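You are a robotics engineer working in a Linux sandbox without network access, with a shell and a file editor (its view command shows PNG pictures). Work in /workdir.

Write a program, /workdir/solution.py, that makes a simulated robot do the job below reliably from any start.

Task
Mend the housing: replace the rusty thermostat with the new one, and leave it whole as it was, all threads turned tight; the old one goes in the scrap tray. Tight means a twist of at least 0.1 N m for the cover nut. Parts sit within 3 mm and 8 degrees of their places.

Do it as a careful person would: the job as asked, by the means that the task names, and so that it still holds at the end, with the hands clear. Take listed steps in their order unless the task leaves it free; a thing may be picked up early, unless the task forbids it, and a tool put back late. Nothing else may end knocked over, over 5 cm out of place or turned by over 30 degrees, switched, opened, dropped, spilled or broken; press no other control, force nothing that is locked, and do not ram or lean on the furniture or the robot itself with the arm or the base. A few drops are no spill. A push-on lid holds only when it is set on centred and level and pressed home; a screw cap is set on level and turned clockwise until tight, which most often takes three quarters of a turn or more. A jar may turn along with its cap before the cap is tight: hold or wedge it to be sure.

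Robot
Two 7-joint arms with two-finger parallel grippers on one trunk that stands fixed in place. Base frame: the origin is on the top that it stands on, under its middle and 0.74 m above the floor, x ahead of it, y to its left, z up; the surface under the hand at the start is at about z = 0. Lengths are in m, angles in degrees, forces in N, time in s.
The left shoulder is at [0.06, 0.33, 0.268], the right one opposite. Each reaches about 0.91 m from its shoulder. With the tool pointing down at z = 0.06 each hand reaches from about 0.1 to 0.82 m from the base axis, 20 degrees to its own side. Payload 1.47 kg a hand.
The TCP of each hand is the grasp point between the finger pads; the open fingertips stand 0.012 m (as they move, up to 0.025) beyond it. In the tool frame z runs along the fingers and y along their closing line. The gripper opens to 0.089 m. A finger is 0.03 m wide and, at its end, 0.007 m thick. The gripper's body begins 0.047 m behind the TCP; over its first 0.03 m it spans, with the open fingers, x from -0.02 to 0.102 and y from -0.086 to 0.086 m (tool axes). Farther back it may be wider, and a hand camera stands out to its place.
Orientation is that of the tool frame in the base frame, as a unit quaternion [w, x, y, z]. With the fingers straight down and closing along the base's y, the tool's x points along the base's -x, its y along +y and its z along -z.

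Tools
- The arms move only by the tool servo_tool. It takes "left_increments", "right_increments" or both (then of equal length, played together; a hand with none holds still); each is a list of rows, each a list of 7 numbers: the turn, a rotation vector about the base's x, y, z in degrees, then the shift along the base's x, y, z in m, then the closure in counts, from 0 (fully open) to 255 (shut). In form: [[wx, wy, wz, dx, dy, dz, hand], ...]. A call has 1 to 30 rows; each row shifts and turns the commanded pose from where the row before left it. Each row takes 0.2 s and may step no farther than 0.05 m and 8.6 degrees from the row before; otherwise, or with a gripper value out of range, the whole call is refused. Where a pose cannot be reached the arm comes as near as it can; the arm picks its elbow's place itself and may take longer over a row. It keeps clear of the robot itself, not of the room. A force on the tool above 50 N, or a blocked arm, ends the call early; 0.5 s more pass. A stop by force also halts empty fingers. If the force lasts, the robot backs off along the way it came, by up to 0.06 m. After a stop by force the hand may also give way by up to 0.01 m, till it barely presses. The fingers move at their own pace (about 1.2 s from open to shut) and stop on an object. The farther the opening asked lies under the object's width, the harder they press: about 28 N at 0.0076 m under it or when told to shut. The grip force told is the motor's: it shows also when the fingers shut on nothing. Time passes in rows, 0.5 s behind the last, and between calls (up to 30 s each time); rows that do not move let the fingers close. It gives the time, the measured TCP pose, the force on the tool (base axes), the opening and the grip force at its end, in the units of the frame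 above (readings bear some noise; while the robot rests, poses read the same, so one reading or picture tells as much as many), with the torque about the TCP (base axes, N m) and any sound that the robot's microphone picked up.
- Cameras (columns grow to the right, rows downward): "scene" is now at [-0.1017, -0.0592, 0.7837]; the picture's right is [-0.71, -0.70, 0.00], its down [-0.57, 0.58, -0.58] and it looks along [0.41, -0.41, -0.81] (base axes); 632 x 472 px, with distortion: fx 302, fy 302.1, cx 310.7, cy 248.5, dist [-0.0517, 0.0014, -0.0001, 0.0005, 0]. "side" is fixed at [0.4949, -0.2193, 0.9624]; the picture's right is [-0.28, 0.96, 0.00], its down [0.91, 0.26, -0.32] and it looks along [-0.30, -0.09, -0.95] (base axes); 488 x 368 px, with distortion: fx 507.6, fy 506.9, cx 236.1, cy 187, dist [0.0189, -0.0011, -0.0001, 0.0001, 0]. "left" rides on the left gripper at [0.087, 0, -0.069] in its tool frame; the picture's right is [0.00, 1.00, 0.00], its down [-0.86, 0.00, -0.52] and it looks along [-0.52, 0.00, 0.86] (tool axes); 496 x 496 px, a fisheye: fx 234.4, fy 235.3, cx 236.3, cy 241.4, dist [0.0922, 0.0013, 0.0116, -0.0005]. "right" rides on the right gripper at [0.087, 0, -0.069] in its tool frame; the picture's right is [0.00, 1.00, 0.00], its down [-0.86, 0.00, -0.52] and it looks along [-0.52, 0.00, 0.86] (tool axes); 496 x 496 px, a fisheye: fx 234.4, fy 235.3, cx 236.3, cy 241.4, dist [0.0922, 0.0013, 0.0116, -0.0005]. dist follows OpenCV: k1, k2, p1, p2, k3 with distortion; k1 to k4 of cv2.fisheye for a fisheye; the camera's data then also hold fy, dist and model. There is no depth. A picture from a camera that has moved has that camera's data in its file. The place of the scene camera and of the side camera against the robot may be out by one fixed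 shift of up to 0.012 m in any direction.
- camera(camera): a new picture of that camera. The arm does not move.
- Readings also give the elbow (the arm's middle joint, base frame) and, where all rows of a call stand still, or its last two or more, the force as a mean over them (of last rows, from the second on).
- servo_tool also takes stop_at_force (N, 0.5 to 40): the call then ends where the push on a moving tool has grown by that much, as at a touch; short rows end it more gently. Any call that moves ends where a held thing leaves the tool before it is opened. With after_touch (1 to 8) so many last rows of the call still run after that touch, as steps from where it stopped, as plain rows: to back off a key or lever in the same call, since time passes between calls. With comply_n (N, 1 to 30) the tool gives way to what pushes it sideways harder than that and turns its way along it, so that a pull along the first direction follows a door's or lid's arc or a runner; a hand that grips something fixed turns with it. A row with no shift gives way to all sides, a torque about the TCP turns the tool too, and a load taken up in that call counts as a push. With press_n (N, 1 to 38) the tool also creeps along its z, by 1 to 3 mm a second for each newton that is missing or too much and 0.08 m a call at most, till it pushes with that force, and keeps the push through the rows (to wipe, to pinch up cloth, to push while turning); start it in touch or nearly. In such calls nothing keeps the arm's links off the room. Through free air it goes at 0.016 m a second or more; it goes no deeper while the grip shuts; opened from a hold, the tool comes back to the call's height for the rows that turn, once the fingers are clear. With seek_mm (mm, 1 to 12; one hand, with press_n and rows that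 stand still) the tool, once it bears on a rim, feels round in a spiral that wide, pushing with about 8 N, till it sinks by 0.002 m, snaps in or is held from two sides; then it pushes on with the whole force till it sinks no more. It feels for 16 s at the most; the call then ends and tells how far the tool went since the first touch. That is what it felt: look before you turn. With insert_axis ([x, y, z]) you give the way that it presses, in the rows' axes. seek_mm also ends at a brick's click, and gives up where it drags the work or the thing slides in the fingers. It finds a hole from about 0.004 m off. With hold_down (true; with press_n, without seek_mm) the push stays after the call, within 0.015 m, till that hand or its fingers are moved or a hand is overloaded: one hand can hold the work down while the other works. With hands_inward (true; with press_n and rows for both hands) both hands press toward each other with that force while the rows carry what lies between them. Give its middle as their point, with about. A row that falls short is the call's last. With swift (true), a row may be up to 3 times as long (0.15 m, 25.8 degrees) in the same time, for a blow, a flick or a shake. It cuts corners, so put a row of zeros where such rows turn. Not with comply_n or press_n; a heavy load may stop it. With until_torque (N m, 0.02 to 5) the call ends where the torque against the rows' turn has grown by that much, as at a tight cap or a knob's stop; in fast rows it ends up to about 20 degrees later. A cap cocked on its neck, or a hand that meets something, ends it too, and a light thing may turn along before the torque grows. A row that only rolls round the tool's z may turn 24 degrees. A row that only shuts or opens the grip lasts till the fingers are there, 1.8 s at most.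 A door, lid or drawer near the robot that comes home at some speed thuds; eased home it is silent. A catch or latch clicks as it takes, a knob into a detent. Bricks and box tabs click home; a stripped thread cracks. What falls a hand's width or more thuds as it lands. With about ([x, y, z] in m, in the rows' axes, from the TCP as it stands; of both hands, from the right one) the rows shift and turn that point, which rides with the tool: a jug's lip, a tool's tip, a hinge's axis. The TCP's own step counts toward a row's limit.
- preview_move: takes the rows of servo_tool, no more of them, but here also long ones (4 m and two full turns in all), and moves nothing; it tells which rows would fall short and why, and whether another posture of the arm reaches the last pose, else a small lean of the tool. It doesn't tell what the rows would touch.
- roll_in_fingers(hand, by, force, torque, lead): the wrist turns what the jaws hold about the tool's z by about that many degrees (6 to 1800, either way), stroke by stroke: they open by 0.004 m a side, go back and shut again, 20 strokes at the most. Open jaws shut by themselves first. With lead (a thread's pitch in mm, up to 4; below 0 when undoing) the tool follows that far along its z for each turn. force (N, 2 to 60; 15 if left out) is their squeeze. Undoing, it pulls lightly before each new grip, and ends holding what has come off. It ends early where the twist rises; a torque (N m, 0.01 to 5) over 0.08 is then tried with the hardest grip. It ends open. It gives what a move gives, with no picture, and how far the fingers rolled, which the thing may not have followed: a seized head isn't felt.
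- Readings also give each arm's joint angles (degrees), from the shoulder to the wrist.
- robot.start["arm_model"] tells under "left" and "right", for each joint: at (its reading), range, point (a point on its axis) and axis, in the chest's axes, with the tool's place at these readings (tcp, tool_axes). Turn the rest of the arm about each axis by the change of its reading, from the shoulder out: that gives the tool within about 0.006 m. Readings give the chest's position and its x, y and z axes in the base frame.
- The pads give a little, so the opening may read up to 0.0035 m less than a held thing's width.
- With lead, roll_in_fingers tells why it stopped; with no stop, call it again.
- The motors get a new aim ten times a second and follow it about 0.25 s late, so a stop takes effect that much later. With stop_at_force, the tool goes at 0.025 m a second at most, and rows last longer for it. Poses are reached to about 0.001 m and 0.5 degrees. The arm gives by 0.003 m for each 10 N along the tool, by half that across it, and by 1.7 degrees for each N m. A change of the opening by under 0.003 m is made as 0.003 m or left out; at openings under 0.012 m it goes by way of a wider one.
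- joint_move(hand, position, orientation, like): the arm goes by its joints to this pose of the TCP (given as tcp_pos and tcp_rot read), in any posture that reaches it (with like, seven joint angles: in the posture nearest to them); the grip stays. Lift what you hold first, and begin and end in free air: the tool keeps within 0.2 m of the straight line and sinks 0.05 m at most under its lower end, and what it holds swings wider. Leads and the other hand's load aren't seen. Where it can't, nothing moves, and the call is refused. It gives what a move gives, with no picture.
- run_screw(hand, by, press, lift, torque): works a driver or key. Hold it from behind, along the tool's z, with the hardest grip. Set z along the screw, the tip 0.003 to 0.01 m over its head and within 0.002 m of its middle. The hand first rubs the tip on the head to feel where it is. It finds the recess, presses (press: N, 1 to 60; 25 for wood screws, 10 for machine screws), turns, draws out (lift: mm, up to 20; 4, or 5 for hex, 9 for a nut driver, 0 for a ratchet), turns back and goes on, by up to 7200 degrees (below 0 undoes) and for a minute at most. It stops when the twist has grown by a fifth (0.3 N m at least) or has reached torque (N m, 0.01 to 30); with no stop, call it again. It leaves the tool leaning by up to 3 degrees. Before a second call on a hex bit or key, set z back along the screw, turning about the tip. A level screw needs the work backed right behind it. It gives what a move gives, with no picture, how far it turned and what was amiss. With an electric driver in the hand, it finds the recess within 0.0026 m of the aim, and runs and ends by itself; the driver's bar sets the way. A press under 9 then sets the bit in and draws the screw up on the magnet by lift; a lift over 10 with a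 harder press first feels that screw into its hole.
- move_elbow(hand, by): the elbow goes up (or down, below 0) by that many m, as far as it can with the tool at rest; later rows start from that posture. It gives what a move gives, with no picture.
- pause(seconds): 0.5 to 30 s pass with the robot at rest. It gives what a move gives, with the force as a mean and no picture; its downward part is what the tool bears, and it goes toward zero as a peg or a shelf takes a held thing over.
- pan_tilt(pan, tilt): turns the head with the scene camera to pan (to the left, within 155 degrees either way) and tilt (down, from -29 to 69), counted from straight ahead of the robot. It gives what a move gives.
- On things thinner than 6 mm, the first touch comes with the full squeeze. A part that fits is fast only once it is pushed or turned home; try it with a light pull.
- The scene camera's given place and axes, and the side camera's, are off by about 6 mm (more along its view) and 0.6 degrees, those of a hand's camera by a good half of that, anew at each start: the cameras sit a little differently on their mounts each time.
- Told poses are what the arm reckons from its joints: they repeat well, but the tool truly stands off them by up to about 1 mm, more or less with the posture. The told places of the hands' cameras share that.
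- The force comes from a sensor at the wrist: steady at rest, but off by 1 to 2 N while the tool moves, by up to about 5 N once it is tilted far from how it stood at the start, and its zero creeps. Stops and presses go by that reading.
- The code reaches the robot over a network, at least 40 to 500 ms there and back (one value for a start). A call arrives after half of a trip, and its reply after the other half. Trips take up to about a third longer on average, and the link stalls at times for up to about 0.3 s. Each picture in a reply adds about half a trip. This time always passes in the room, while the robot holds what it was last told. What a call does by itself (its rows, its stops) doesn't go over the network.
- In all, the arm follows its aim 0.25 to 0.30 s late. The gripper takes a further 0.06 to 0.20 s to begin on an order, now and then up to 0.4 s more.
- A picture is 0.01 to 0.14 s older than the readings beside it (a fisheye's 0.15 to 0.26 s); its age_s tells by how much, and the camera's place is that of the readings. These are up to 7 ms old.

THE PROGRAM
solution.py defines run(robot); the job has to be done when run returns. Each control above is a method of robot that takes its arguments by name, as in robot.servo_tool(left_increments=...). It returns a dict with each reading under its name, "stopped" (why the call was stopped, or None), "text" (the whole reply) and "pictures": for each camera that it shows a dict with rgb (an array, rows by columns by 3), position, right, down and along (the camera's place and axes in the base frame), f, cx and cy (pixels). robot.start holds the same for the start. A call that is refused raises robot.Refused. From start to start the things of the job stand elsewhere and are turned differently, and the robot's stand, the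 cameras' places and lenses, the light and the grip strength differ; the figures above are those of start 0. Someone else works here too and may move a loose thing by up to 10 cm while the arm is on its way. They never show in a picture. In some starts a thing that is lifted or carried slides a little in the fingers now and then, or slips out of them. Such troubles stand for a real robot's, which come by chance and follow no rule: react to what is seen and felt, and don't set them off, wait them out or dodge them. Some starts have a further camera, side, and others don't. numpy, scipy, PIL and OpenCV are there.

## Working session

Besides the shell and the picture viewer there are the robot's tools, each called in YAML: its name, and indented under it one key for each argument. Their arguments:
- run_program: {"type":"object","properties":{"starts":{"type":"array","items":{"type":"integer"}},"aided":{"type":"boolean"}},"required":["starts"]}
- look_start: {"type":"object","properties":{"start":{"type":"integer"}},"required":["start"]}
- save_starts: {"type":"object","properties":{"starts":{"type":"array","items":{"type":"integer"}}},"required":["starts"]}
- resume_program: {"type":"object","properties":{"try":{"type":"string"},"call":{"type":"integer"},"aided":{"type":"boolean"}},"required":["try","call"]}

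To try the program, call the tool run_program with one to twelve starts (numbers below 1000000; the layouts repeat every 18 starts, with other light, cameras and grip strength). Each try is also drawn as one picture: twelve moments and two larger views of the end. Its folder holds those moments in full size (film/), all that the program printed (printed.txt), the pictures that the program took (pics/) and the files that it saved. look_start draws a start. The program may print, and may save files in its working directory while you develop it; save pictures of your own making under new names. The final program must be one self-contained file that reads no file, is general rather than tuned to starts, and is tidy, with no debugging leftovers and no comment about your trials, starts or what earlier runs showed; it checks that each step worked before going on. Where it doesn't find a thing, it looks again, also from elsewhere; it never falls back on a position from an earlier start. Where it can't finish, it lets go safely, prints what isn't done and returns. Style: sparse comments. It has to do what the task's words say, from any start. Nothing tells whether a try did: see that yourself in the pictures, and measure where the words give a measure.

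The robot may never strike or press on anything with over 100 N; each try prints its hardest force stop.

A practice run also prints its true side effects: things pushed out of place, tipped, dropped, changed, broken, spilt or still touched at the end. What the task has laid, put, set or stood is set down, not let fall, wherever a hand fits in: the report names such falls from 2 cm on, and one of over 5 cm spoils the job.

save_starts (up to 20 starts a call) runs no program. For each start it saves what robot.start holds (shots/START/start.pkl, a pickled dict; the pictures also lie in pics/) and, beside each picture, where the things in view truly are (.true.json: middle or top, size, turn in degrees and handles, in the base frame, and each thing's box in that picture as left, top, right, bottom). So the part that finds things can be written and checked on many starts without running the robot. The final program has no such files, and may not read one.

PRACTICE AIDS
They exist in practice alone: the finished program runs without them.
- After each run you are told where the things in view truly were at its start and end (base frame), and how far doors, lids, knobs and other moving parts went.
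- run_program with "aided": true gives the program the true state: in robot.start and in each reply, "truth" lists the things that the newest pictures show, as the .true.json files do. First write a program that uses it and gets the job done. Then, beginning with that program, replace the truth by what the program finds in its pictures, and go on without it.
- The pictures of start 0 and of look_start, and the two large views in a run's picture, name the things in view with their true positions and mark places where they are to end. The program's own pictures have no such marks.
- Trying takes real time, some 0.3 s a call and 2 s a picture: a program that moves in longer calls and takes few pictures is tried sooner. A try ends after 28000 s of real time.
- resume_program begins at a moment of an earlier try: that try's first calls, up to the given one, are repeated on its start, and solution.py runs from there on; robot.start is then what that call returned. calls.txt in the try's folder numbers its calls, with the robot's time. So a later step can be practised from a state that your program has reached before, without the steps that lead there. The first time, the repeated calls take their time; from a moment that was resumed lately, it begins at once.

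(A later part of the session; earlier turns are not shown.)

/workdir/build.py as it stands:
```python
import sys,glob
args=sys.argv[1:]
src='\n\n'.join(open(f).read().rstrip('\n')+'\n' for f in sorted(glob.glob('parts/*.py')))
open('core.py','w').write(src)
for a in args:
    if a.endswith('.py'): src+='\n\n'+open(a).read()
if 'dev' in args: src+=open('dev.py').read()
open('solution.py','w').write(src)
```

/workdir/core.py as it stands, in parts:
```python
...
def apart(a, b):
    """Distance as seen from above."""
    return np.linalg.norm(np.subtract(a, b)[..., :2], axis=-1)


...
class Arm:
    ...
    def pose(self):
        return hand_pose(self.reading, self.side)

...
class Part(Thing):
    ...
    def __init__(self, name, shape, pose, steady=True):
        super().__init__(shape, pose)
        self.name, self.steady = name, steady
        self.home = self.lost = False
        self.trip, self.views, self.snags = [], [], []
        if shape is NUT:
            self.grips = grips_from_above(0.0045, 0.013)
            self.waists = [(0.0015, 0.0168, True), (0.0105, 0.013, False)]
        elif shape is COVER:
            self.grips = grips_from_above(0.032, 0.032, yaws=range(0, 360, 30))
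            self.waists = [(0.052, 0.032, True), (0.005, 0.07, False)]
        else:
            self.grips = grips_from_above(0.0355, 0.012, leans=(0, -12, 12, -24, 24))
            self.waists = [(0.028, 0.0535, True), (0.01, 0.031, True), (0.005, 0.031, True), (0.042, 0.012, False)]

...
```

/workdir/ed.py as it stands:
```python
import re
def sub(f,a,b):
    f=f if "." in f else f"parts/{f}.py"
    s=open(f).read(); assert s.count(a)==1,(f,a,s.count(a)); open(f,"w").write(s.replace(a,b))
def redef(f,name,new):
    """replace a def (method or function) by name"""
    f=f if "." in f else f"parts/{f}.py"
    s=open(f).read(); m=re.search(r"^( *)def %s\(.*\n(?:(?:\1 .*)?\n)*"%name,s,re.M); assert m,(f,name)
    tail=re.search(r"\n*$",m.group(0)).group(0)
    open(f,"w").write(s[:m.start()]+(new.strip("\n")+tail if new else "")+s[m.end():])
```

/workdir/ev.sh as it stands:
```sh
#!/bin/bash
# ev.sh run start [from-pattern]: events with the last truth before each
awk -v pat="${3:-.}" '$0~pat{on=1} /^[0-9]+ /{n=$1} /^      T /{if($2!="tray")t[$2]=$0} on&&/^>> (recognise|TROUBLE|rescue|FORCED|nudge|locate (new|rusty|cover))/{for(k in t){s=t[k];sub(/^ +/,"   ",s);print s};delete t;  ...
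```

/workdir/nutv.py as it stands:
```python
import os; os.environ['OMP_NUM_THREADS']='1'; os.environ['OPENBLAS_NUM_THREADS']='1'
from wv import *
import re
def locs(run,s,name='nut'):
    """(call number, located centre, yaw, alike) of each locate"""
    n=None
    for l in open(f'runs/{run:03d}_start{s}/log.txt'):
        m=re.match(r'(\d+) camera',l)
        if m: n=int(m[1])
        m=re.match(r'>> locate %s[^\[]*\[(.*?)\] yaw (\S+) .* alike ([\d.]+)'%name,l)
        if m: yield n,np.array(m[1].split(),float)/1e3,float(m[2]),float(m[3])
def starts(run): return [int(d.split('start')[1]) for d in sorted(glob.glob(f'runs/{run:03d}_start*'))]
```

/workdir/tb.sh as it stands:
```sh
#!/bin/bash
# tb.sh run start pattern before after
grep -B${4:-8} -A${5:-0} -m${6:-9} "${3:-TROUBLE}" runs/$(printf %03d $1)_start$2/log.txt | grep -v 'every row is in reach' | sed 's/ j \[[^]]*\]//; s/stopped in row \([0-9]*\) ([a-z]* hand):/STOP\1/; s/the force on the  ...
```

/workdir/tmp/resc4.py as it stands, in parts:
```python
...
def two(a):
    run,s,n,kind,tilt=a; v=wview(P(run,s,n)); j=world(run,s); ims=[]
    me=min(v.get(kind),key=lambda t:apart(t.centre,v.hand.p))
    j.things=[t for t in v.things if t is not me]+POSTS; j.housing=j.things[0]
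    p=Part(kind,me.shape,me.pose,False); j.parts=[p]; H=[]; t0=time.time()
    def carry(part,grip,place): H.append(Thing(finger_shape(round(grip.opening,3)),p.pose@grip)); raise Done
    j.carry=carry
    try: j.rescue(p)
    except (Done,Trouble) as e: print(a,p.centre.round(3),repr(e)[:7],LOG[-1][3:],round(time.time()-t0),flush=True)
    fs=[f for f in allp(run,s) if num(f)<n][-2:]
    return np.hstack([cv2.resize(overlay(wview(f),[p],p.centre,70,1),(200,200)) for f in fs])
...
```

run_program:
  starts: [28,46,124,125,126,127,128,129,130,131,132,133]
  aided: true

```text
start 28: the program ran to its end; ended at 1642 s after 909 calls; force stops 0; side effects: none; picture: runs/025_start28/film.png
truly, at the start (base frame, m): new thermostat middle [0.085, 0.103, 0.024], turned 95.0 degrees; outlet cover middle [0.26, -0.02, 0.093], turned -90.0 degrees; cover nut middle [0.26, 0.028, 0.099], turned -90.0 degrees; cover nut middle [0.26, -0.068, 0.099], turned -90.0 degrees; rusty thermostat middle [0.26, -0.02, 0.057], turned -90.0 degrees; stat scrap top [0.154, -0.164, 0.004], turned -60.0 degrees; thermostat housing leaflet middle [0.448, -0.044, 0.133], turned -101.0 degrees; scrap tray middle [0.154, -0.164, 0.018], turned -60.0 degrees
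truly, at the end (base frame, m): new thermostat middle [0.26, -0.019, 0.057], turned 91.0 degrees; outlet cover middle [0.26, -0.019, 0.093], turned -90.0 degrees; cover nut middle [0.26, 0.028, 0.099], turned 82.0 degrees; cover nut middle [0.26, -0.068, 0.099], turned -36.0 degrees; rusty thermostat middle [0.155, -0.164, 0.028], turned -29.0 degrees; stat scrap top [0.154, -0.164, 0.004], turned -60.0 degrees; blue banded camshaft middle [0.319, 0.52, 0.033], turned -90.0 degrees; red banded camshaft middle [0.383, 0.52, 0.033], turned -90.0 degrees; bearing bridge middle [0.257, 0.563, 0.009], turned 0.0 degrees; bearing bridge middle [0.207, 0.563, 0.009], turned 0.0 degrees; flange nut middle [0.257, 0.447, 0.007], turned -90.0 degrees; flange nut middle [0.207, 0.447, 0.007], turned -90.0 degrees; flange nut middle [0.257, 0.401, 0.007], turned -90.0 degrees; flange nut middle [0.207, 0.401, 0.007], turned -90.0 degrees
Trying to take a nut off: forced drop
Trying to take the cover off: forced drop
Trying to put the cover back on: forced drop
Trying to put the cover back on: the cover is not where it was
The thermostat is replaced and the housing is closed tight.

start 46: the program crashed; ended at 903 s after 598 calls; force stops 0; side effects: stat new is still touched; picture: runs/025_start46/film.png
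truly, at the start (base frame, m): new thermostat middle [0.085, 0.103, 0.024], turned 95.0 degrees; outlet cover middle [0.26, -0.02, 0.093], turned -90.0 degrees; cover nut middle [0.26, 0.028, 0.099], turned -90.0 degrees; cover nut middle [0.26, -0.068, 0.099], turned -90.0 degrees; rusty thermostat middle [0.26, -0.02, 0.057], turned -90.0 degrees; stat scrap top [0.154, -0.164, 0.004], turned -60.0 degrees; thermostat housing leaflet middle [0.448, -0.045, 0.133], turned -101.0 degrees; scrap tray middle [0.154, -0.164, 0.018], turned -60.0 degrees
truly, at the end (base frame, m): 
Trying to take a nut off: forced drop
Trying to take the cover off: forced drop
Trying to put the rusty thermostat in the scrap tray: stopped in row 5 (left hand): the held thing left the tool; the commanded pose is now the measured one
Trying to seat the new thermostat: the new thermostat is not where it was
Traceback (most recent call last):
  File "solution.py", line 1589, in run
    _run(spy)
    ~~~~^^^^^
  File "solution.py", line 1486, in run
    stage()
    ~~~~~^^
  File "solution.py", line 1467, in work
    step(part)
    ~~~~^^^^^^
  File "solution.py", line 1400, in seat
    place, view = self.fetch(part, spun(self.housing.pose @ seat, 360 if part is self.cover else 180))
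                  ~~~~~~~~~~^^^^^^^^^^^^^^^^^^^^^^^^^^^^^^^^^^^^^^^^^^^^^^^^^^^^^^^^^^^^^^^^^^^^^^^^^^
  File "solution.py", line 1163, in fetch
    return planned[1], self.carry(part, *planned)
                       ~~~~~~~~~~^^^^^^^^^^^^^^^^
  File "solution.py", line 1518, in rigged
    return carry(self, part, grip, place)
  File "solution.py", line 1130, in carry
    self.go((place @ self.hold.inverse()).shifted(HOVER * UP))
    ~~~~~~~^^^^^^^^^^^^^^^^^^^^^^^^^^^^^^^^^^^^^^^^^^^^^^^^^^^
  File "solution.py", line 1509, in go
    arm = self.arm; poses = arm.route(self.way_to(goal), 0.025, 8.2); k = rng.integers(1, len(poses) + 1)
                            ~~~~~~~~~^^^^^^^^^^^^^^^^^^^^^^^^^^^^^^^
  File "solution.py", line 636, in route
    return [pose for a, b in itertools.pairwise([self.aim, *stops]) for pose in self.between(a, b, step, angle)]
                                                ^^^^^^^^^^^^^^^^^^
TypeError: Value after * must be an iterable, not NoneType

start 124: the program ran to its end; ended at 2557 s after 1558 calls; force stops 0; side effects: stat old was dropped, not set down; picture: runs/025_start124/film.png
truly, at the start (base frame, m): new thermostat middle [0.273, 0.091, 0.025], turned -96.0 degrees; outlet cover middle [0.26, -0.02, 0.093], turned -90.0 degrees; cover nut middle [0.26, 0.028, 0.099], turned -90.0 degrees; cover nut middle [0.26, -0.068, 0.099], turned -90.0 degrees; stat scrap top [0.134, -0.134, 0.004], turned -98.0 degrees; thermostat housing leaflet middle [0.47, 0.008, 0.133], turned -107.0 degrees; scrap tray middle [0.134, -0.134, 0.018], turned -98.0 degrees; flange nut middle [0.257, 0.401, 0.007], turned -90.0 degrees; flange nut middle [0.207, 0.401, 0.007], turned -90.0 degrees; flange nut middle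 [0.257, 0.447, 0.007], turned -90.0 degrees
truly, at the end (base frame, m): new thermostat middle [0.261, -0.02, 0.057], turned -88.0 degrees; outlet cover middle [0.26, -0.02, 0.093], turned -90.0 degrees; cover nut middle [0.26, 0.028, 0.099], turned 141.0 degrees; cover nut middle [0.26, -0.068, 0.099], turned 85.0 degrees; rusty thermostat middle [0.125, -0.137, 0.028], turned -40.0 degrees; stat scrap top [0.125, -0.136, 0.004], turned -100.0 degrees; blue banded camshaft middle [0.319, 0.52, 0.033], turned -90.0 degrees; red banded camshaft middle [0.383, 0.52, 0.033], turned -90.0 degrees; bearing bridge middle [0.257, 0.563, 0.009], turned 0.0 degrees; bearing bridge middle [0.207, 0.563, 0.009], turned 0.0 degrees; flange nut middle [0.257, 0.447, 0.007], turned -90.0 degrees; flange nut middle [0.207, 0.447, 0.007], turned -90.0 degrees; flange nut middle [0.257, 0.401, 0.007], turned -90.0 degrees; flange nut middle [0.207, 0.401, 0.007], turned -90.0 degrees
Trying to take the cover off: the cover was sliding out of the fingers
Trying to put the rusty thermostat in the scrap tray: forced drop
Trying to seat the new thermostat: forced drop
Trying to put the cover back on: forced drop
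Trying to put a nut back on and turn it tight: stopped in row 6 (right hand): the held thing left the tool; the commanded pose is now the measured one
Trying to put a nut back on and turn it tight: the left hand fell short
The thermostat is replaced and the housing is closed tight.

start 125: the program ran to its end; ended at 1839 s after 972 calls; force stops 0; side effects: none; picture: runs/025_start125/film.png
truly, at the start (base frame, m): new thermostat middle [0.346, 0.059, 0.024], turned -95.0 degrees; outlet cover middle [0.26, -0.02, 0.093], turned -90.0 degrees; cover nut middle [0.26, 0.028, 0.099], turned -90.0 degrees; cover nut middle [0.26, -0.068, 0.099], turned -90.0 degrees; rusty thermostat middle [0.26, -0.02, 0.057], turned -90.0 degrees; stat scrap top [0.149, -0.172, 0.004], turned -60.0 degrees; thermostat housing leaflet middle [0.529, -0.111, 0.133], turned -82.0 degrees; scrap tray middle [0.149, -0.172, 0.018], turned -60.0 degrees
truly, at the end (base frame, m): new thermostat middle [0.261, -0.02, 0.057], turned -89.0 degrees; outlet cover middle [0.26, -0.019, 0.093], turned -90.0 degrees; cover nut middle [0.381, -0.06, 0.007], turned -30.0 degrees; cover nut middle [0.426, -0.171, 0.008], turned 15.0 degrees; rusty thermostat middle [0.149, -0.172, 0.028], turned 150.0 degrees; stat scrap top [0.149, -0.172, 0.004], turned -60.0 degrees; blue banded camshaft middle [0.319, 0.52, 0.033], turned -90.0 degrees; red banded camshaft middle [0.383, 0.52, 0.033], turned -90.0 degrees; bearing bridge middle [0.257, 0.563, 0.009], turned 0.0 degrees; bearing bridge middle [0.207, 0.563, 0.009], turned 0.0 degrees; flange nut middle [0.257, 0.447, 0.007], turned -90.0 degrees; flange nut middle [0.207, 0.447, 0.007], turned -90.0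 degrees; flange nut middle [0.257, 0.401, 0.007], turned -90.0 degrees; flange nut middle [0.207, 0.401, 0.007], turned -90.0 degrees
Trying to take a nut off: forced drop
Trying to take the cover off: forced drop
Trying to put the rusty thermostat in the scrap tray: forced drop
Trying to seat the new thermostat: forced drop
Trying to put the cover back on: the cover is not where it was
Trying to put a nut back on and turn it tight: no hand can get at the nut
Trying to put a nut back on and turn it tight: no hand can get at the nut
Trying to put a nut back on and turn it tight: no hand can get at the nut
Trying to put a nut back on and turn it tight: no hand can get at the nut
Trying to put a nut back on and turn it tight: no hand can get at the nut
Trying to put a nut back on and turn it tight: no hand can get at the nut
Trying to put a nut back on and turn it tight: no hand can get at the nut
Trying to put a nut back on and turn it tight: no hand can get at the nut
Trying to put a nut back on and turn it tight: no hand can get at the nut
Trying to put a nut back on and turn it tight: no hand can get at the nut
Trying to put a nut back on and turn it tight: no hand can get at the nut
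Trying to put a nut back on and turn it tight: no hand can get at the nut
Stopped: could not find the nut
Not done: find the nut; put a nut back on and turn it tight; put a nut back on and turn it tight

start 126: the program ran to its end; ended at 2038 s after 1310 calls; force stops 0; side effects: none; picture: runs/025_start126/film.png
truly, at the start (base frame, m): new thermostat middle [0.278, -0.062, 0.024], turned 173.0 degrees; outlet cover middle [0.26, -0.32, 0.093], turned -90.0 degrees; cover nut middle [0.26, -0.272, 0.099], turned -90.0 degrees; cover nut middle [0.26, -0.368, 0.099], turned -90.0 degrees; stat scrap top [0.188, -0.544, 0.004], turned -98.0 degrees; scrap tray middle [0.188, -0.544, 0.018], turned -98.0 degrees; thermostat housing leaflet middle [0.512, -0.252, 0.133], turned -76.0 degrees; flange nut middle [0.257, 0.101, 0.007], turned -90.0 degrees; flange nut middle [0.207, 0.101, 0.007], turned -90.0 degrees; flange nut middle [0.257, 0.147, 0.007], turned -90.0 degrees; flange nut middle [0.207, 0.147, 0.007], turned -90.0 degrees; blue banded camshaft middle [0.319, 0.22, 0.033], turned -90.0 degrees; red banded camshaft middle [0.383, 0.22, 0.033], turned -90.0 degrees
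truly, at the end (base frame, m): new thermostat middle [0.26, -0.32, 0.057], turned -93.0 degrees; outlet cover middle [0.261, -0.32, 0.093], turned -90.0 degrees; cover nut middle [0.435, -0.36, 0.007], turned -165.0 degrees; cover nut middle [0.292, -0.367, 0.016], turned 61.0 degrees; rusty thermostat middle [0.187, -0.542, 0.028], turned -158.0 degrees; stat scrap top [0.186, -0.541, 0.004], turned -100.0 degrees; scrap tray middle [0.186, -0.541, 0.018], turned -100.0 degrees
Trying to take the cover off: forced drop
Trying to put the rusty thermostat in the scrap tray: forced drop
Trying to seat the new thermostat: forced drop
Trying to put the cover back on: forced drop
Trying to put a nut back on and turn it tight: forced drop
Trying to put a nut back on and turn it tight: the fingers met something at the nut
Trying to put a nut back on and turn it tight: no hand can get at the nut
Trying to put a nut back on and turn it tight: no hand can get at the nut
Trying to put a nut back on and turn it tight: no hand can get at the nut
Trying to put a nut back on and turn it tight: no hand can get at the nut
Trying to put a nut back on and turn it tight: no hand can get at the nut
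Trying to put a nut back on and turn it tight: no hand can get at the nut
Trying to put a nut back on and turn it tight: no hand can get at the nut
Trying to put a nut back on and turn it tight: no hand can get at the nut
Trying to put a nut back on and turn it tight: no hand can get at the nut
Trying to put a nut back on and turn it tight: no hand can get at the nut
Stopped: could not put a nut back on and turn it tight
Not done: put a nut back on and turn it tight; put a nut back on and turn it tight

start 127: the program ran to its end; ended at 946 s after 556 calls; force stops 1, the hardest at 50 N; side effects: none; picture: runs/025_start127/film.png
truly, at the start (base frame, m): new thermostat middle [0.329, 0.091, 0.025], turned 167.0 degrees; outlet cover middle [0.26, -0.02, 0.093], turned -90.0 degrees; cover nut middle [0.26, 0.028, 0.099], turned -90.0 degrees; cover nut middle [0.26, -0.068, 0.099], turned -90.0 degrees; stat scrap top [0.209, -0.229, 0.004], turned -92.0 degrees; thermostat housing leaflet middle [0.497, 0.053, 0.133], turned -84.0 degrees; scrap tray middle [0.209, -0.229, 0.018], turned -92.0 degrees; flange nut middle [0.257, 0.401, 0.007], turned -90.0 degrees
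truly, at the end (base frame, m): new thermostat middle [0.26, -0.02, 0.057], turned 91.0 degrees; outlet cover middle [0.26, -0.019, 0.093], turned -90.0 degrees; cover nut middle [0.14, -0.001, 0.007], turned -60.0 degrees; cover nut middle [0.348, -0.134, 0.008], turned 28.0 degrees; rusty thermostat middle [0.209, -0.229, 0.028], turned -62.0 degrees; stat scrap top [0.209, -0.229, 0.004], turned -92.0 degrees; blue banded camshaft middle [0.319, 0.52, 0.033], turned -90.0 degrees; red banded camshaft middle [0.383, 0.52, 0.033], turned -90.0 degrees; bearing bridge middle [0.257, 0.563, 0.009], turned 0.0 degrees; bearing bridge middle [0.207, 0.563, 0.009], turned 0.0 degrees; flange nut middle [0.257, 0.447, 0.007], turned -90.0 degrees; flange nut middle [0.207, 0.447, 0.007], turned -90.0 degrees; flange nut middle [0.257, 0.401, 0.007], turned -90.0 degrees; flange nut middle [0.207, 0.401, 0.007], turned -90.0 degrees
Trying to take a nut off: forced drop
Trying to take the cover off: forced drop
Trying to put the rusty thermostat in the scrap tray: forced drop
Trying to put the cover back on: forced drop
Trying to put a nut back on and turn it tight: the nut did not come up
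Trying to set the nut down: no hand can take the nut there
Trying to set the nut down: no hand can take the nut there
Trying to set the nut down: no hand can take the nut there
Trying to set the nut down: no hand can take the nut there
Trying to set the nut down: no hand can take the nut there
Trying to set the nut down: no hand can take the nut there
Trying to set the nut down: no hand can take the nut there
Trying to set the nut down: no hand can take the nut there
Trying to set the nut down: no hand can take the nut there
Trying to set the nut down: no hand can take the nut there
Trying to set the nut down: no hand can take the nut there
Trying to set the nut down: no hand can take the nut there
Stopped: could not set the nut down
Not done: put a nut back on and turn it tight; put a nut back on and turn it tight

start 128: the program ran to its end; ended at 2063 s after 977 calls; force stops 0; side effects: none; picture: runs/025_start128/film.png
truly, at the start (base frame, m): new thermostat middle [0.304, 0.069, 0.032], turned 137.0 degrees; outlet cover middle [0.26, -0.02, 0.093], turned -90.0 degrees; cover nut middle [0.26, 0.028, 0.099], turned -90.0 degrees; cover nut middle [0.26, -0.068, 0.099], turned -90.0 degrees; rusty thermostat middle [0.26, -0.02, 0.057], turned -90.0 degrees; stat scrap top [0.193, -0.219, 0.004], turned -63.0 degrees; thermostat housing leaflet middle [0.52, -0.107, 0.133], turned -70.0 degrees; scrap tray middle [0.193, -0.219, 0.018], turned -63.0 degrees
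truly, at the end (base frame, m): new thermostat middle [0.26, -0.019, 0.057], turned -89.0 degrees; outlet cover middle [0.415, -0.028, 0.031], turned -77.0 degrees; cover nut middle [0.14, 0.0, 0.007], turned -60.0 degrees; cover nut middle [0.35, -0.15, 0.007], turned 0.0 degrees; rusty thermostat middle [0.194, -0.219, 0.028], turned -63.0 degrees; stat scrap top [0.193, -0.219, 0.004], turned -63.0 degrees; blue banded camshaft middle [0.319, 0.52, 0.033], turned -90.0 degrees; red banded camshaft middle [0.383, 0.52, 0.033], turned -90.0 degrees; bearing bridge middle [0.257, 0.563, 0.009], turned 0.0 degrees; bearing bridge middle [0.207, 0.563, 0.009], turned 0.0 degrees; flange nut middle [0.257, 0.447, 0.007], turned -90.0 degrees; flange nut middle [0.207, 0.447, 0.007], turned -90.0 degrees; flange nut middle [0.257, 0.401, 0.007], turned -90.0 degrees; flange nut middle [0.207, 0.401, 0.007], turned -90.0 degrees
Trying to take the cover off: forced drop
Trying to seat the new thermostat: forced drop
Trying to put the cover back on: the cover is not where it was
Trying to put the cover back on: the fingers met something at the cover
Trying to put the cover back on: the cover did not come up
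Trying to put the cover back on: the fingers met something at the cover
Trying to put the cover back on: the cover did not come up
Trying to put the cover back on: the fingers met something at the cover
Trying to put the cover back on: the cover did not come up
Trying to put the cover back on: the fingers met something at the cover
Trying to put the cover back on: the cover did not come up
Trying to put the cover back on: the fingers met something at the cover
Trying to put the cover back on: the cover did not come up
Trying to put the cover back on: the fingers met something at the cover
Stopped: could not find the cover
Not done: find the cover; put the cover back on; put a nut back on and turn it tight; put a nut back on and turn it tight

start 129: the program ran to its end; ended at 2564 s after 1237 calls; force stops 0; side effects: stat old on the floor; stat old was dropped, not set down; picture: runs/025_start129/film.png
truly, at the start (base frame, m): new thermostat middle [0.16, -0.114, 0.024], turned -55.0 degrees; outlet cover middle [0.26, -0.02, 0.093], turned -90.0 degrees; cover nut middle [0.26, 0.028, 0.099], turned -90.0 degrees; cover nut middle [0.26, -0.068, 0.099], turned -90.0 degrees; rusty thermostat middle [0.26, -0.02, 0.057], turned -90.0 degrees; stat scrap top [0.316, -0.254, 0.004], turned -83.0 degrees; scrap tray middle [0.316, -0.254, 0.018], turned -83.0 degrees; thermostat housing leaflet middle [0.55, 0.035, 0.133], turned -79.0 degrees
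truly, at the end (base frame, m): new thermostat middle [0.16, -0.114, 0.024], turned -55.0 degrees; outlet cover middle [0.448, -0.224, 0.031], turned -121.0 degrees; cover nut middle [0.38, -0.06, 0.007], turned -60.0 degrees; cover nut middle [0.234, -0.195, 0.008], turned 176.0 degrees; stat scrap top [0.316, -0.254, 0.004], turned -83.0 degrees; blue banded camshaft middle [0.319, 0.52, 0.033], turned -90.0 degrees; red banded camshaft middle [0.383, 0.52, 0.033], turned -90.0 degrees; bearing bridge middle [0.257, 0.563, 0.009], turned 0.0 degrees; bearing bridge middle [0.207, 0.563, 0.009], turned 0.0 degrees; flange nut middle [0.257, 0.447, 0.007], turned -90.0 degrees; flange nut middle [0.207, 0.447, 0.007], turned -90.0 degrees; flange nut middle [0.257, 0.401, 0.007], turned -90.0 degrees; flange nut middle [0.207, 0.401, 0.007], turned -90.0 degrees
Trying to take a nut off: forced drop
Trying to take the cover off: forced drop
Trying to put the rusty thermostat in the scrap tray: forced drop
Trying to find the rusty thermostat: the rusty thermostat is nowhere to be seen
Trying to find the rusty thermostat: the rusty thermostat is nowhere to be seen
Trying to find the rusty thermostat: the rusty thermostat is nowhere to be seen
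Stopped: could not find the rusty thermostat
Not done: find the rusty thermostat; put the rusty thermostat in the scrap tray; seat the new thermostat; put the cover back on; put a nut back on and turn it tight; put a nut back on and turn it tight

start 130: the program ran to its end; ended at 2214 s after 1312 calls; force stops 0; side effects: none; picture: runs/025_start130/film.png
truly, at the start (base frame, m): new thermostat middle [0.356, -0.112, 0.024], turned 65.0 degrees; outlet cover middle [0.26, -0.02, 0.093], turned -90.0 degrees; cover nut middle [0.26, 0.028, 0.099], turned -90.0 degrees; cover nut middle [0.26, -0.068, 0.099], turned -90.0 degrees; rusty thermostat middle [0.26, -0.02, 0.057], turned -90.0 degrees; stat scrap top [0.131, -0.089, 0.004], turned -97.0 degrees; thermostat housing leaflet middle [0.563, 0.074, 0.133], turned -86.0 degrees; scrap tray middle [0.131, -0.089, 0.018], turned -97.0 degrees
truly, at the end (base frame, m): new thermostat middle [0.261, -0.02, 0.057], turned 91.0 degrees; outlet cover middle [0.261, -0.019, 0.093], turned -90.0 degrees; cover nut middle [0.26, 0.028, 0.099], turned 80.0 degrees; cover nut middle [0.26, -0.068, 0.099], turned 83.0 degrees; rusty thermostat middle [0.132, -0.089, 0.028], turned -37.0 degrees; stat scrap top [0.131, -0.089, 0.004], turned -97.0 degrees; blue banded camshaft middle [0.319, 0.52, 0.033], turned -90.0 degrees; red banded camshaft middle [0.383, 0.52, 0.033], turned -90.0 degrees; bearing bridge middle [0.257, 0.563, 0.009], turned 0.0 degrees; bearing bridge middle [0.207, 0.563, 0.009], turned 0.0 degrees; flange nut middle [0.257, 0.447, 0.007], turned -90.0 degrees; flange nut middle [0.207, 0.447, 0.007], turned -90.0 degrees; flange nut middle [0.257, 0.401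, 0.007], turned -90.0 degrees; flange nut middle [0.207, 0.401, 0.007], turned -90.0 degrees
Trying to take a nut off: forced drop
Trying to take the cover off: forced drop
Trying to seat the new thermostat: the new thermostat is not where it was
Trying to seat the new thermostat: forced drop
Trying to seat the new thermostat: the fingers did not get hold of the new thermostat
Trying to put the cover back on: forced drop
Trying to put the cover back on: the fingers met something at the cover
Trying to put the cover back on: the fingers met something at the cover
Trying to put the cover back on: the fingers met something at the cover
Trying to put the cover back on: the fingers met something at the cover
Trying to put the cover back on: the fingers met something at the cover
Trying to put a nut back on and turn it tight: the nut is not where it was
Trying to put a nut back on and turn it tight: forced drop
The thermostat is replaced and the housing is closed tight.

start 131: the program ran to its end; ended at 1774 s after 1025 calls; force stops 0; side effects: none; picture: runs/025_start131/film.png
truly, at the start (base frame, m): new thermostat middle [0.368, 0.217, 0.024], turned -55.0 degrees; outlet cover middle [0.26, -0.02, 0.093], turned -90.0 degrees; cover nut middle [0.26, 0.028, 0.099], turned -90.0 degrees; cover nut middle [0.26, -0.068, 0.099], turned -90.0 degrees; rusty thermostat middle [0.26, -0.02, 0.057], turned -90.0 degrees; stat scrap top [0.221, -0.253, 0.004], turned -88.0 degrees; thermostat housing leaflet middle [0.552, -0.132, 0.133], turned -87.0 degrees; scrap tray middle [0.221, -0.253, 0.018], turned -88.0 degrees
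truly, at the end (base frame, m): new thermostat middle [0.261, -0.02, 0.057], turned 90.0 degrees; outlet cover middle [0.26, -0.019, 0.093], turned -90.0 degrees; cover nut middle [0.26, 0.028, 0.099], turned 82.0 degrees; cover nut middle [0.26, -0.068, 0.099], turned 85.0 degrees; rusty thermostat middle [0.221, -0.252, 0.028], turned -58.0 degrees; stat scrap top [0.221, -0.253, 0.004], turned -88.0 degrees; blue banded camshaft middle [0.319, 0.52, 0.033], turned -90.0 degrees; red banded camshaft middle [0.383, 0.52, 0.033], turned -90.0 degrees; bearing bridge middle [0.257, 0.563, 0.009], turned 0.0 degrees; bearing bridge middle [0.207, 0.563, 0.009], turned 0.0 degrees; flange nut middle [0.257, 0.447, 0.007], turned -90.0 degrees; flange nut middle [0.207, 0.447, 0.007], turned -90.0 degrees; flange nut middle [0.257, 0.401, 0.007], turned -90.0 degrees; flange nut middle [0.207, 0.401, 0.007], turned -90.0 degrees
Trying to take the cover off: forced drop
Trying to put the rusty thermostat in the scrap tray: the rusty thermostat did not come up
Trying to put the rusty thermostat in the scrap tray: forced drop
Trying to seat the new thermostat: forced drop
Trying to seat the new thermostat: the new thermostat was sliding out of the fingers
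Trying to put the cover back on: forced drop
The thermostat is replaced and the housing is closed tight.

start 132: the program ran to its end; ended at 1928 s after 1000 calls; force stops 0; side effects: none; picture: runs/025_start132/film.png
truly, at the start (base frame, m): new thermostat middle [0.187, 0.172, 0.025], turned 99.0 degrees; outlet cover middle [0.26, -0.02, 0.093], turned -90.0 degrees; cover nut middle [0.26, 0.028, 0.099], turned -90.0 degrees; cover nut middle [0.26, -0.068, 0.099], turned -90.0 degrees; rusty thermostat middle [0.26, -0.02, 0.057], turned -90.0 degrees; stat scrap top [0.128, -0.111, 0.004], turned -64.0 degrees; thermostat housing leaflet middle [0.495, -0.036, 0.133], turned -95.0 degrees; flange nut middle [0.257, 0.401, 0.007], turned -90.0 degrees; scrap tray middle [0.128, -0.111, 0.018], turned -64.0 degrees; flange nut middle [0.207, 0.401, 0.007], turned -90.0 degrees; flange nut middle [0.257, 0.447, 0.007], turned -90.0 degrees
truly, at the end (base frame, m): new thermostat middle [0.261, -0.02, 0.057], turned 91.0 degrees; outlet cover middle [0.26, -0.02, 0.093], turned 90.0 degrees; cover nut middle [0.26, 0.028, 0.099], turned 82.0 degrees; cover nut middle [0.26, -0.068, 0.099], turned 84.0 degrees; rusty thermostat middle [0.112, -0.12, 0.028], turned -27.0 degrees; stat scrap top [0.111, -0.121, 0.004], turned -57.0 degrees; blue banded camshaft middle [0.319, 0.52, 0.033], turned -90.0 degrees; red banded camshaft middle [0.383, 0.52, 0.033], turned -90.0 degrees; bearing bridge middle [0.257, 0.563, 0.009], turned 0.0 degrees; bearing bridge middle [0.207, 0.563, 0.009], turned 0.0 degrees; flange nut middle [0.257, 0.447, 0.007], turned -90.0 degrees; flange nut middle [0.207, 0.447, 0.007], turned -90.0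 degrees; flange nut middle [0.257, 0.401, 0.007], turned -90.0 degrees; flange nut middle [0.207, 0.401, 0.007], turned -90.0 degrees
Trying to take the cover off: forced drop
Trying to put the rusty thermostat in the scrap tray: forced drop
Trying to put the rusty thermostat in the scrap tray: the fingers did not get hold of the rusty thermostat
Trying to put a nut back on and turn it tight: the hand has no room at the nut
Trying to put a nut back on and turn it tight: the hand has no room at the nut
The thermostat is replaced and the housing is closed tight.

start 133: the program ran to its end; ended at 1642 s after 1014 calls; force stops 0; side effects: none; picture: runs/025_start133/film.png
truly, at the start (base frame, m): new thermostat middle [0.341, 0.035, 0.024], turned -23.0 degrees; outlet cover middle [0.26, -0.02, 0.093], turned -90.0 degrees; cover nut middle [0.26, 0.028, 0.099], turned -90.0 degrees; cover nut middle [0.26, -0.068, 0.099], turned -90.0 degrees; rusty thermostat middle [0.26, -0.02, 0.057], turned -90.0 degrees; stat scrap top [0.124, -0.16, 0.004], turned -85.0 degrees; thermostat housing leaflet middle [0.509, 0.075, 0.133], turned -95.0 degrees; scrap tray middle [0.124, -0.16, 0.018], turned -85.0 degrees
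truly, at the end (base frame, m): new thermostat middle [0.26, -0.02, 0.057], turned 90.0 degrees; outlet cover middle [0.26, -0.02, 0.093], turned -90.0 degrees; cover nut middle [0.14, 0.0, 0.007], turned -60.0 degrees; cover nut middle [0.393, -0.105, 0.008], turned 179.0 degrees; rusty thermostat middle [0.124, -0.158, 0.028], turned -24.0 degrees; stat scrap top [0.124, -0.159, 0.004], turned -85.0 degrees; blue banded camshaft middle [0.319, 0.52, 0.033], turned -90.0 degrees; red banded camshaft middle [0.383, 0.52, 0.033], turned -90.0 degrees; bearing bridge middle [0.257, 0.563, 0.009], turned 0.0 degrees; bearing bridge middle [0.207, 0.563, 0.009], turned 0.0 degrees; flange nut middle [0.257, 0.447, 0.007], turned -90.0 degrees; flange nut middle [0.207, 0.447, 0.007], turned -90.0 degrees; flange nut middle [0.257, 0.401, 0.007], turned -90.0 degrees; flange nut middle [0.207, 0.401, 0.007], turned -90.0 degrees
Trying to take the cover off: forced drop
Trying to put the rusty thermostat in the scrap tray: forced drop
Trying to seat the new thermostat: forced drop
Trying to put a nut back on and turn it tight: forced drop
Trying to put a nut back on and turn it tight: no hand can get at the nut
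Trying to put a nut back on and turn it tight: no hand can get at the nut
Trying to put a nut back on and turn it tight: no hand can get at the nut
Trying to put a nut back on and turn it tight: no hand can get at the nut
Trying to put a nut back on and turn it tight: no hand can get at the nut
Trying to put a nut back on and turn it tight: no hand can get at the nut
Trying to put a nut back on and turn it tight: no hand can get at the nut
Trying to put a nut back on and turn it tight: no hand can get at the nut
Trying to put a nut back on and turn it tight: no hand can get at the nut
Trying to put a nut back on and turn it tight: no hand can get at the nut
Trying to put a nut back on and turn it tight: no hand can get at the nut
Stopped: could not put a nut back on and turn it tight
Not done: put a nut back on and turn it tight; put a nut back on and turn it tight
```

```bash
cd /workdir; ./ev.sh 25 128 "put the cover back" | head -40; ./tb.sh 25 128 "TROUBLE the fingers met" 6 0 2; ./tb.sh 25 128 "TROUBLE the cover did" 5 0 1
```

```text
   T nut (0.14, 0.0, 0.007) -60.0 0
   T new (0.26, -0.019, 0.057) -89.0 0
   T old (0.194, -0.219, 0.028) -63.0 0
   T cover (0.415, -0.028, 0.031) -77.0 0
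407 locate new [260.04 -18.91 57. ] yaw -179.673 tilt 0.0 a 0.709
415 locate cover [400.38 -29.76 31.18] yaw 104.363 tilt 0.198 a 0.52
415 TROUBLE the cover is not where it was
430 recognise cover [259.31 -19.53 91.47] 1.443 0.35
443 recognise cover [295.32 151.86 57.14] 106.27 0.0
456 recognise cover [23.76 -1.26 62.68] 145.556 0.315
456 recognise cover [-2.05 4.91 44.55] 60.607 0.0
482 recognise cover [256.24 -11.97 83.73] 11.42 0.313
495 recognise cover [500.53 -80.17 24.94] 109.65 0.543
508 recognise cover [260.75 -19.47 31.16] 178.137 0.706
510 rescue cover 178.137 112 222 100 0 0.07 25 55
516 locate cover [260.08 -19.36 31.41] yaw 116.193 tilt 179.236 a 0.504
519 TROUBLE the fingers met something at the cover
534 recognise cover [260.28 -19.72 31.57] 177.991 0.678
547 recognise cover [259.63 -19.69 31.21] 179.137 0.621
566 rescue cover 179.137 108 222 100 0 0.07 25 55
572 locate cover [259.52 -19.52 31.28] yaw 104.132 tilt 179.223 a 0.559
578 TROUBLE the cover did not come up
595 recognise cover [260.9 -19.61 31.74] 177.928 0.692
608 recognise cover [260.05 -19.61 31.6 ] 179.922 0.67
613 rescue cover 179.922 112 222 100 0 0.07 25 55
619 locate cover [259.95 -19.68 31.3 ] yaw -92.469 tilt 179.45 a 0.526
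621 TROUBLE the fingers met something at the cover
636 recognise cover [259.64 -19.63 31.65] 178.898 0.644
649 recognise cover [259.96 -19.61 31.2 ] 179.588 0.626
654 rescue cover 179.588 108 222 100 0 0.07 25 55
660 locate cover [260.24 -19.42 31.48] yaw -161.148 tilt 178.214 a 0.569
668 TROUBLE the cover did not come up
685 recognise cover [261.06 -19.67 32.02] 177.237 0.673
698 recognise cover [260.06 -19.47 31.34] 179.798 0.683
703 rescue cover 179.798 108 222 100 0 0.07 25 55
709 locate cover [260. -19.55 31.12] yaw -147.391 tilt 179.56 a 0.545
712 TROUBLE the fingers met something at the cover
727 recognise cover [259.73 -19.41 31.93] 178.668 0.643
740 recognise cover [260.12 -19.71 31.31] 179.272 0.623
745 rescue cover 179.272 112 222 100 0 0.07 24 55
515 pause r   t 1014.6 [0.2583, 0.001, 0.1108] yaw -90.4 tilt 24.7 F [-1.3, -0.5, -0.6] Tz 0.07 w 0.0788 0.2 
516 camera right
>> locate cover [260.08 -19.36  31.41] yaw 116.193 tilt 179.236 moved [-0.67  0.11 -0.09] alike 0.504 col [0.77]
517 servo r n1 g28  t 1016.6 [0.2601, -0.0073, 0.0924] yaw -90.2 tilt 24.8 F [-0.8, -0.3, -0.4] Tz 0.06 w 0.0788 0.0 
518 servo r n2 g28  t 1017.9 [0.2591, -0.0076, 0.0925] yaw -90.2 tilt 24.8 F [-0.9, -0.6, -0.5] Tz 0.07 w 0.0788 0.0 
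519 servo r n11 g28 {sf5} t 1021.1 [0.259, -0.0184, 0.0702] yaw -89.7 tilt 24.5 F [-0.5, -0.7, -0.9] Tz 0.03 w 0.0788 0.2 STOP11 force
>> TROUBLE the fingers met something at the cover
--
617 servo r n28 g28  t 1240.1 [0.2603, 0.0005, 0.1104] yaw -90.5 tilt 25.4 F [-0.5, -0.3, -1.3] Tz 0.04 w 0.0788 0.0 
618 pause r   t 1241.4 [0.2605, 0.0004, 0.1108] yaw -90.7 tilt 25.3 F [-0.4, -0.3, -1.3] Tz 0.03 w 0.0788 0.0 
619 camera right
>> locate cover [259.95 -19.68  31.3 ] yaw -92.469 tilt 179.45 moved [-0.1  -0.07 -0.3 ] alike 0.526 col [0.68]
620 servo r n1 g28  t 1243.4 [0.2602, -0.0072, 0.0932] yaw -90.6 tilt 25.4 F [-0.4, -0.3, -1.0] Tz 0.03 w 0.0788 0.0 
621 servo r n11 g28 {sf5} t 1246.3 [0.26, -0.0181, 0.0708] yaw -90.7 tilt 25.3 F [-0.5, -0.4, -1.6] Tz 0.03 w 0.0788 0.1 STOP11 force
>> TROUBLE the fingers met something at the cover
574 servo l n2 g28  t 1137.3 [0.2602, -0.0072, 0.0925] yaw 90.0 tilt 25.1 F [0.2, 0.0, 0.8] Tz -0.02 w 0.0788 0.1 
575 servo l n11 g28 {sf5} t 1140.3 [0.2593, -0.0205, 0.0647] yaw 90.0 tilt 25.1 F [0.2, -0.2, 0.6] Tz -0.02 w 0.0788 0.0 
576 servo l n1 g255  t 1142.5 [0.2598, -0.0204, 0.0646] yaw 89.9 tilt 25.0 F [-2.8, -1.5, 1.3] Tz 0.76 w 0.0693 27.3 
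577 pause l   t 1143.8 [0.2598, -0.0204, 0.0646] yaw 89.8 tilt 25.0 F [-2.0, -0.6, 0.8] Tz -0.04 w 0.0693 28.0 
578 servo l n17 g255 {sf12} t 1145.2 [0.2598, -0.0203, 0.0647] yaw 89.8 tilt 24.8 F [0.8, 0.2, 0.9] Tz 0.11 w 0.0693 27.7 STOP3 force
>> TROUBLE the cover did not come up
```

```bash
cd /workdir; python3 - <<'EOF'
from ed import *
sub('40_parts','(0.0105, 0.013, False)','(0.0105, 0.014, True)')
sub('tmp/resc4.py',"me=min(v.get(kind),key=lambda t:apart(t.centre,v.hand.p))","me=min(v.get(kind),key=lambda t:abs(t.pose.tilt-tilt))")
EOF
python3 build.py dev; cat tmp/parks.py | head -30; timeout 500 python3 tmp/resc4.py 24 25
```

```text
import sys; sys.path.insert(0,'/workdir'); sys.path.insert(0,'/workdir/tmp')
from resc1 import *
from nutv import starts
L={s%18:(r,s) for r in(22,23,24) for s in starts(r)}
def world(run,s):
    cf=f'tmp/world_{run}_{s}.pkl'
    if not os.path.exists(cf):
        fs=allp(run,s); i=next(i for i,f in enumerate(fs) if rec(f)['world']['things']); bare=np.zeros(len(TABLE),bool)
        for w in firsts(run,s): bare|=w.sees(TABLE,[])&(sample(w.colours['wood'],w.project(TABLE))>.5)
        pickle.dump((rec(fs[i+3])['world']['things'],bare),open(cf,'wb'))
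    T,bare=pickle.load(open(cf,'rb')); j=Job(Rb()); j.bare=bare
    j.things=[Thing(getattr(core,n),Pose(p,R)) for n,p,R,_ in T if n in('HOUSING','TRAY','RACK','LEAFLET')]+POSTS; j.housing=j.things[0]
    j.parts=[Part(n,getattr(core,n),Pose(p,R)) for n,p,R,_ in T if n in('NUT','COVER','OLD','NEW')]
    j.cover=next(p for p in j.parts if p.name=='COVER')
    def use(a): j.arm=a
    j.use=use
    return j
def two(l):
    j=world(*L[l]); out=f'{l:2} '
    for p in [p for n in('NUT','COVER') for p in j.parts if p.name==n]:
        if p.shape is NUT:
            low,span=j.room_to_turn(p,p.pose); p.pose=low@flat(yaw=span); j.load=p; j.grip=p.grips[0]; j.hold=j.grip.inverse(); j.arm.aim=p.pose@j.grip; out+=f'{span} '
        g,place=j.plan(p,p.grips,j.parking(p) if hasattr(j,'parking') else j.free_spots(p,p.pose.p),j.arms)
        j.load=p; j.hold=g.inverse(); j.arm.aim=(p.pose@g).shifted(HOVER*UP); j.arm.reading={**j.arm.reading,j.arm.side+'_grip_width':g.width}
        way=j.way_to((place@g).shifted(HOVER*UP)); j.load=None; p.pose=place; j.arm.aim=way[-1]
        out+=f'{j.arm.side[0]} ({place.p[0]:.2f},{place.p[1]:5.2f}) d{apart(place.p,j.housing.pose.p):.2f} z{way[0].p[2]:.2f} | '
    return out
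if __name__=='__main__':
    with Pool(2) as p: print('\n'.join(p.map(two,sorted(L),1)))
(24, 126, 868, 'NUT', 1.781) [ 0.393 -0.339  0.007] Done() (145, -16, 0, 0, 0.014, 3, 5) 2
(24, 128, 702, 'NUT', 160.076) [ 0.464 -0.042  0.1  ] Trouble (0,) 4
(24, 132, 633, 'NUT', 2.487) [ 0.3   -0.113  0.014] Done() (274, -7, 0, 0, 0.014, 3, 5) 2
(24, 131, 334, 'OLD', 154.338) [ 0.335 -0.082  0.024] Done() (15, 224, 100, 0, 0.031, 39, 45) 6
(25, 125, 624, 'NUT', 97.397) [ 0.427 -0.166  0.008] Trouble (0,) 1
(25, 126, 933, 'NUT', 98.316) [ 0.292 -0.368  0.016] Done() (6, 86, 35, 1, 0.0168, 3, 60) 1
(24, 133, 413, 'OLD', 136.017) [ 0.099 -0.126  0.026] Done() (13, 213, 100, 0, 0.031, 11, 25) 6
(25, 133, 700, 'NUT', 98.445) [ 0.393 -0.104  0.008] Trouble (0,) 1
```

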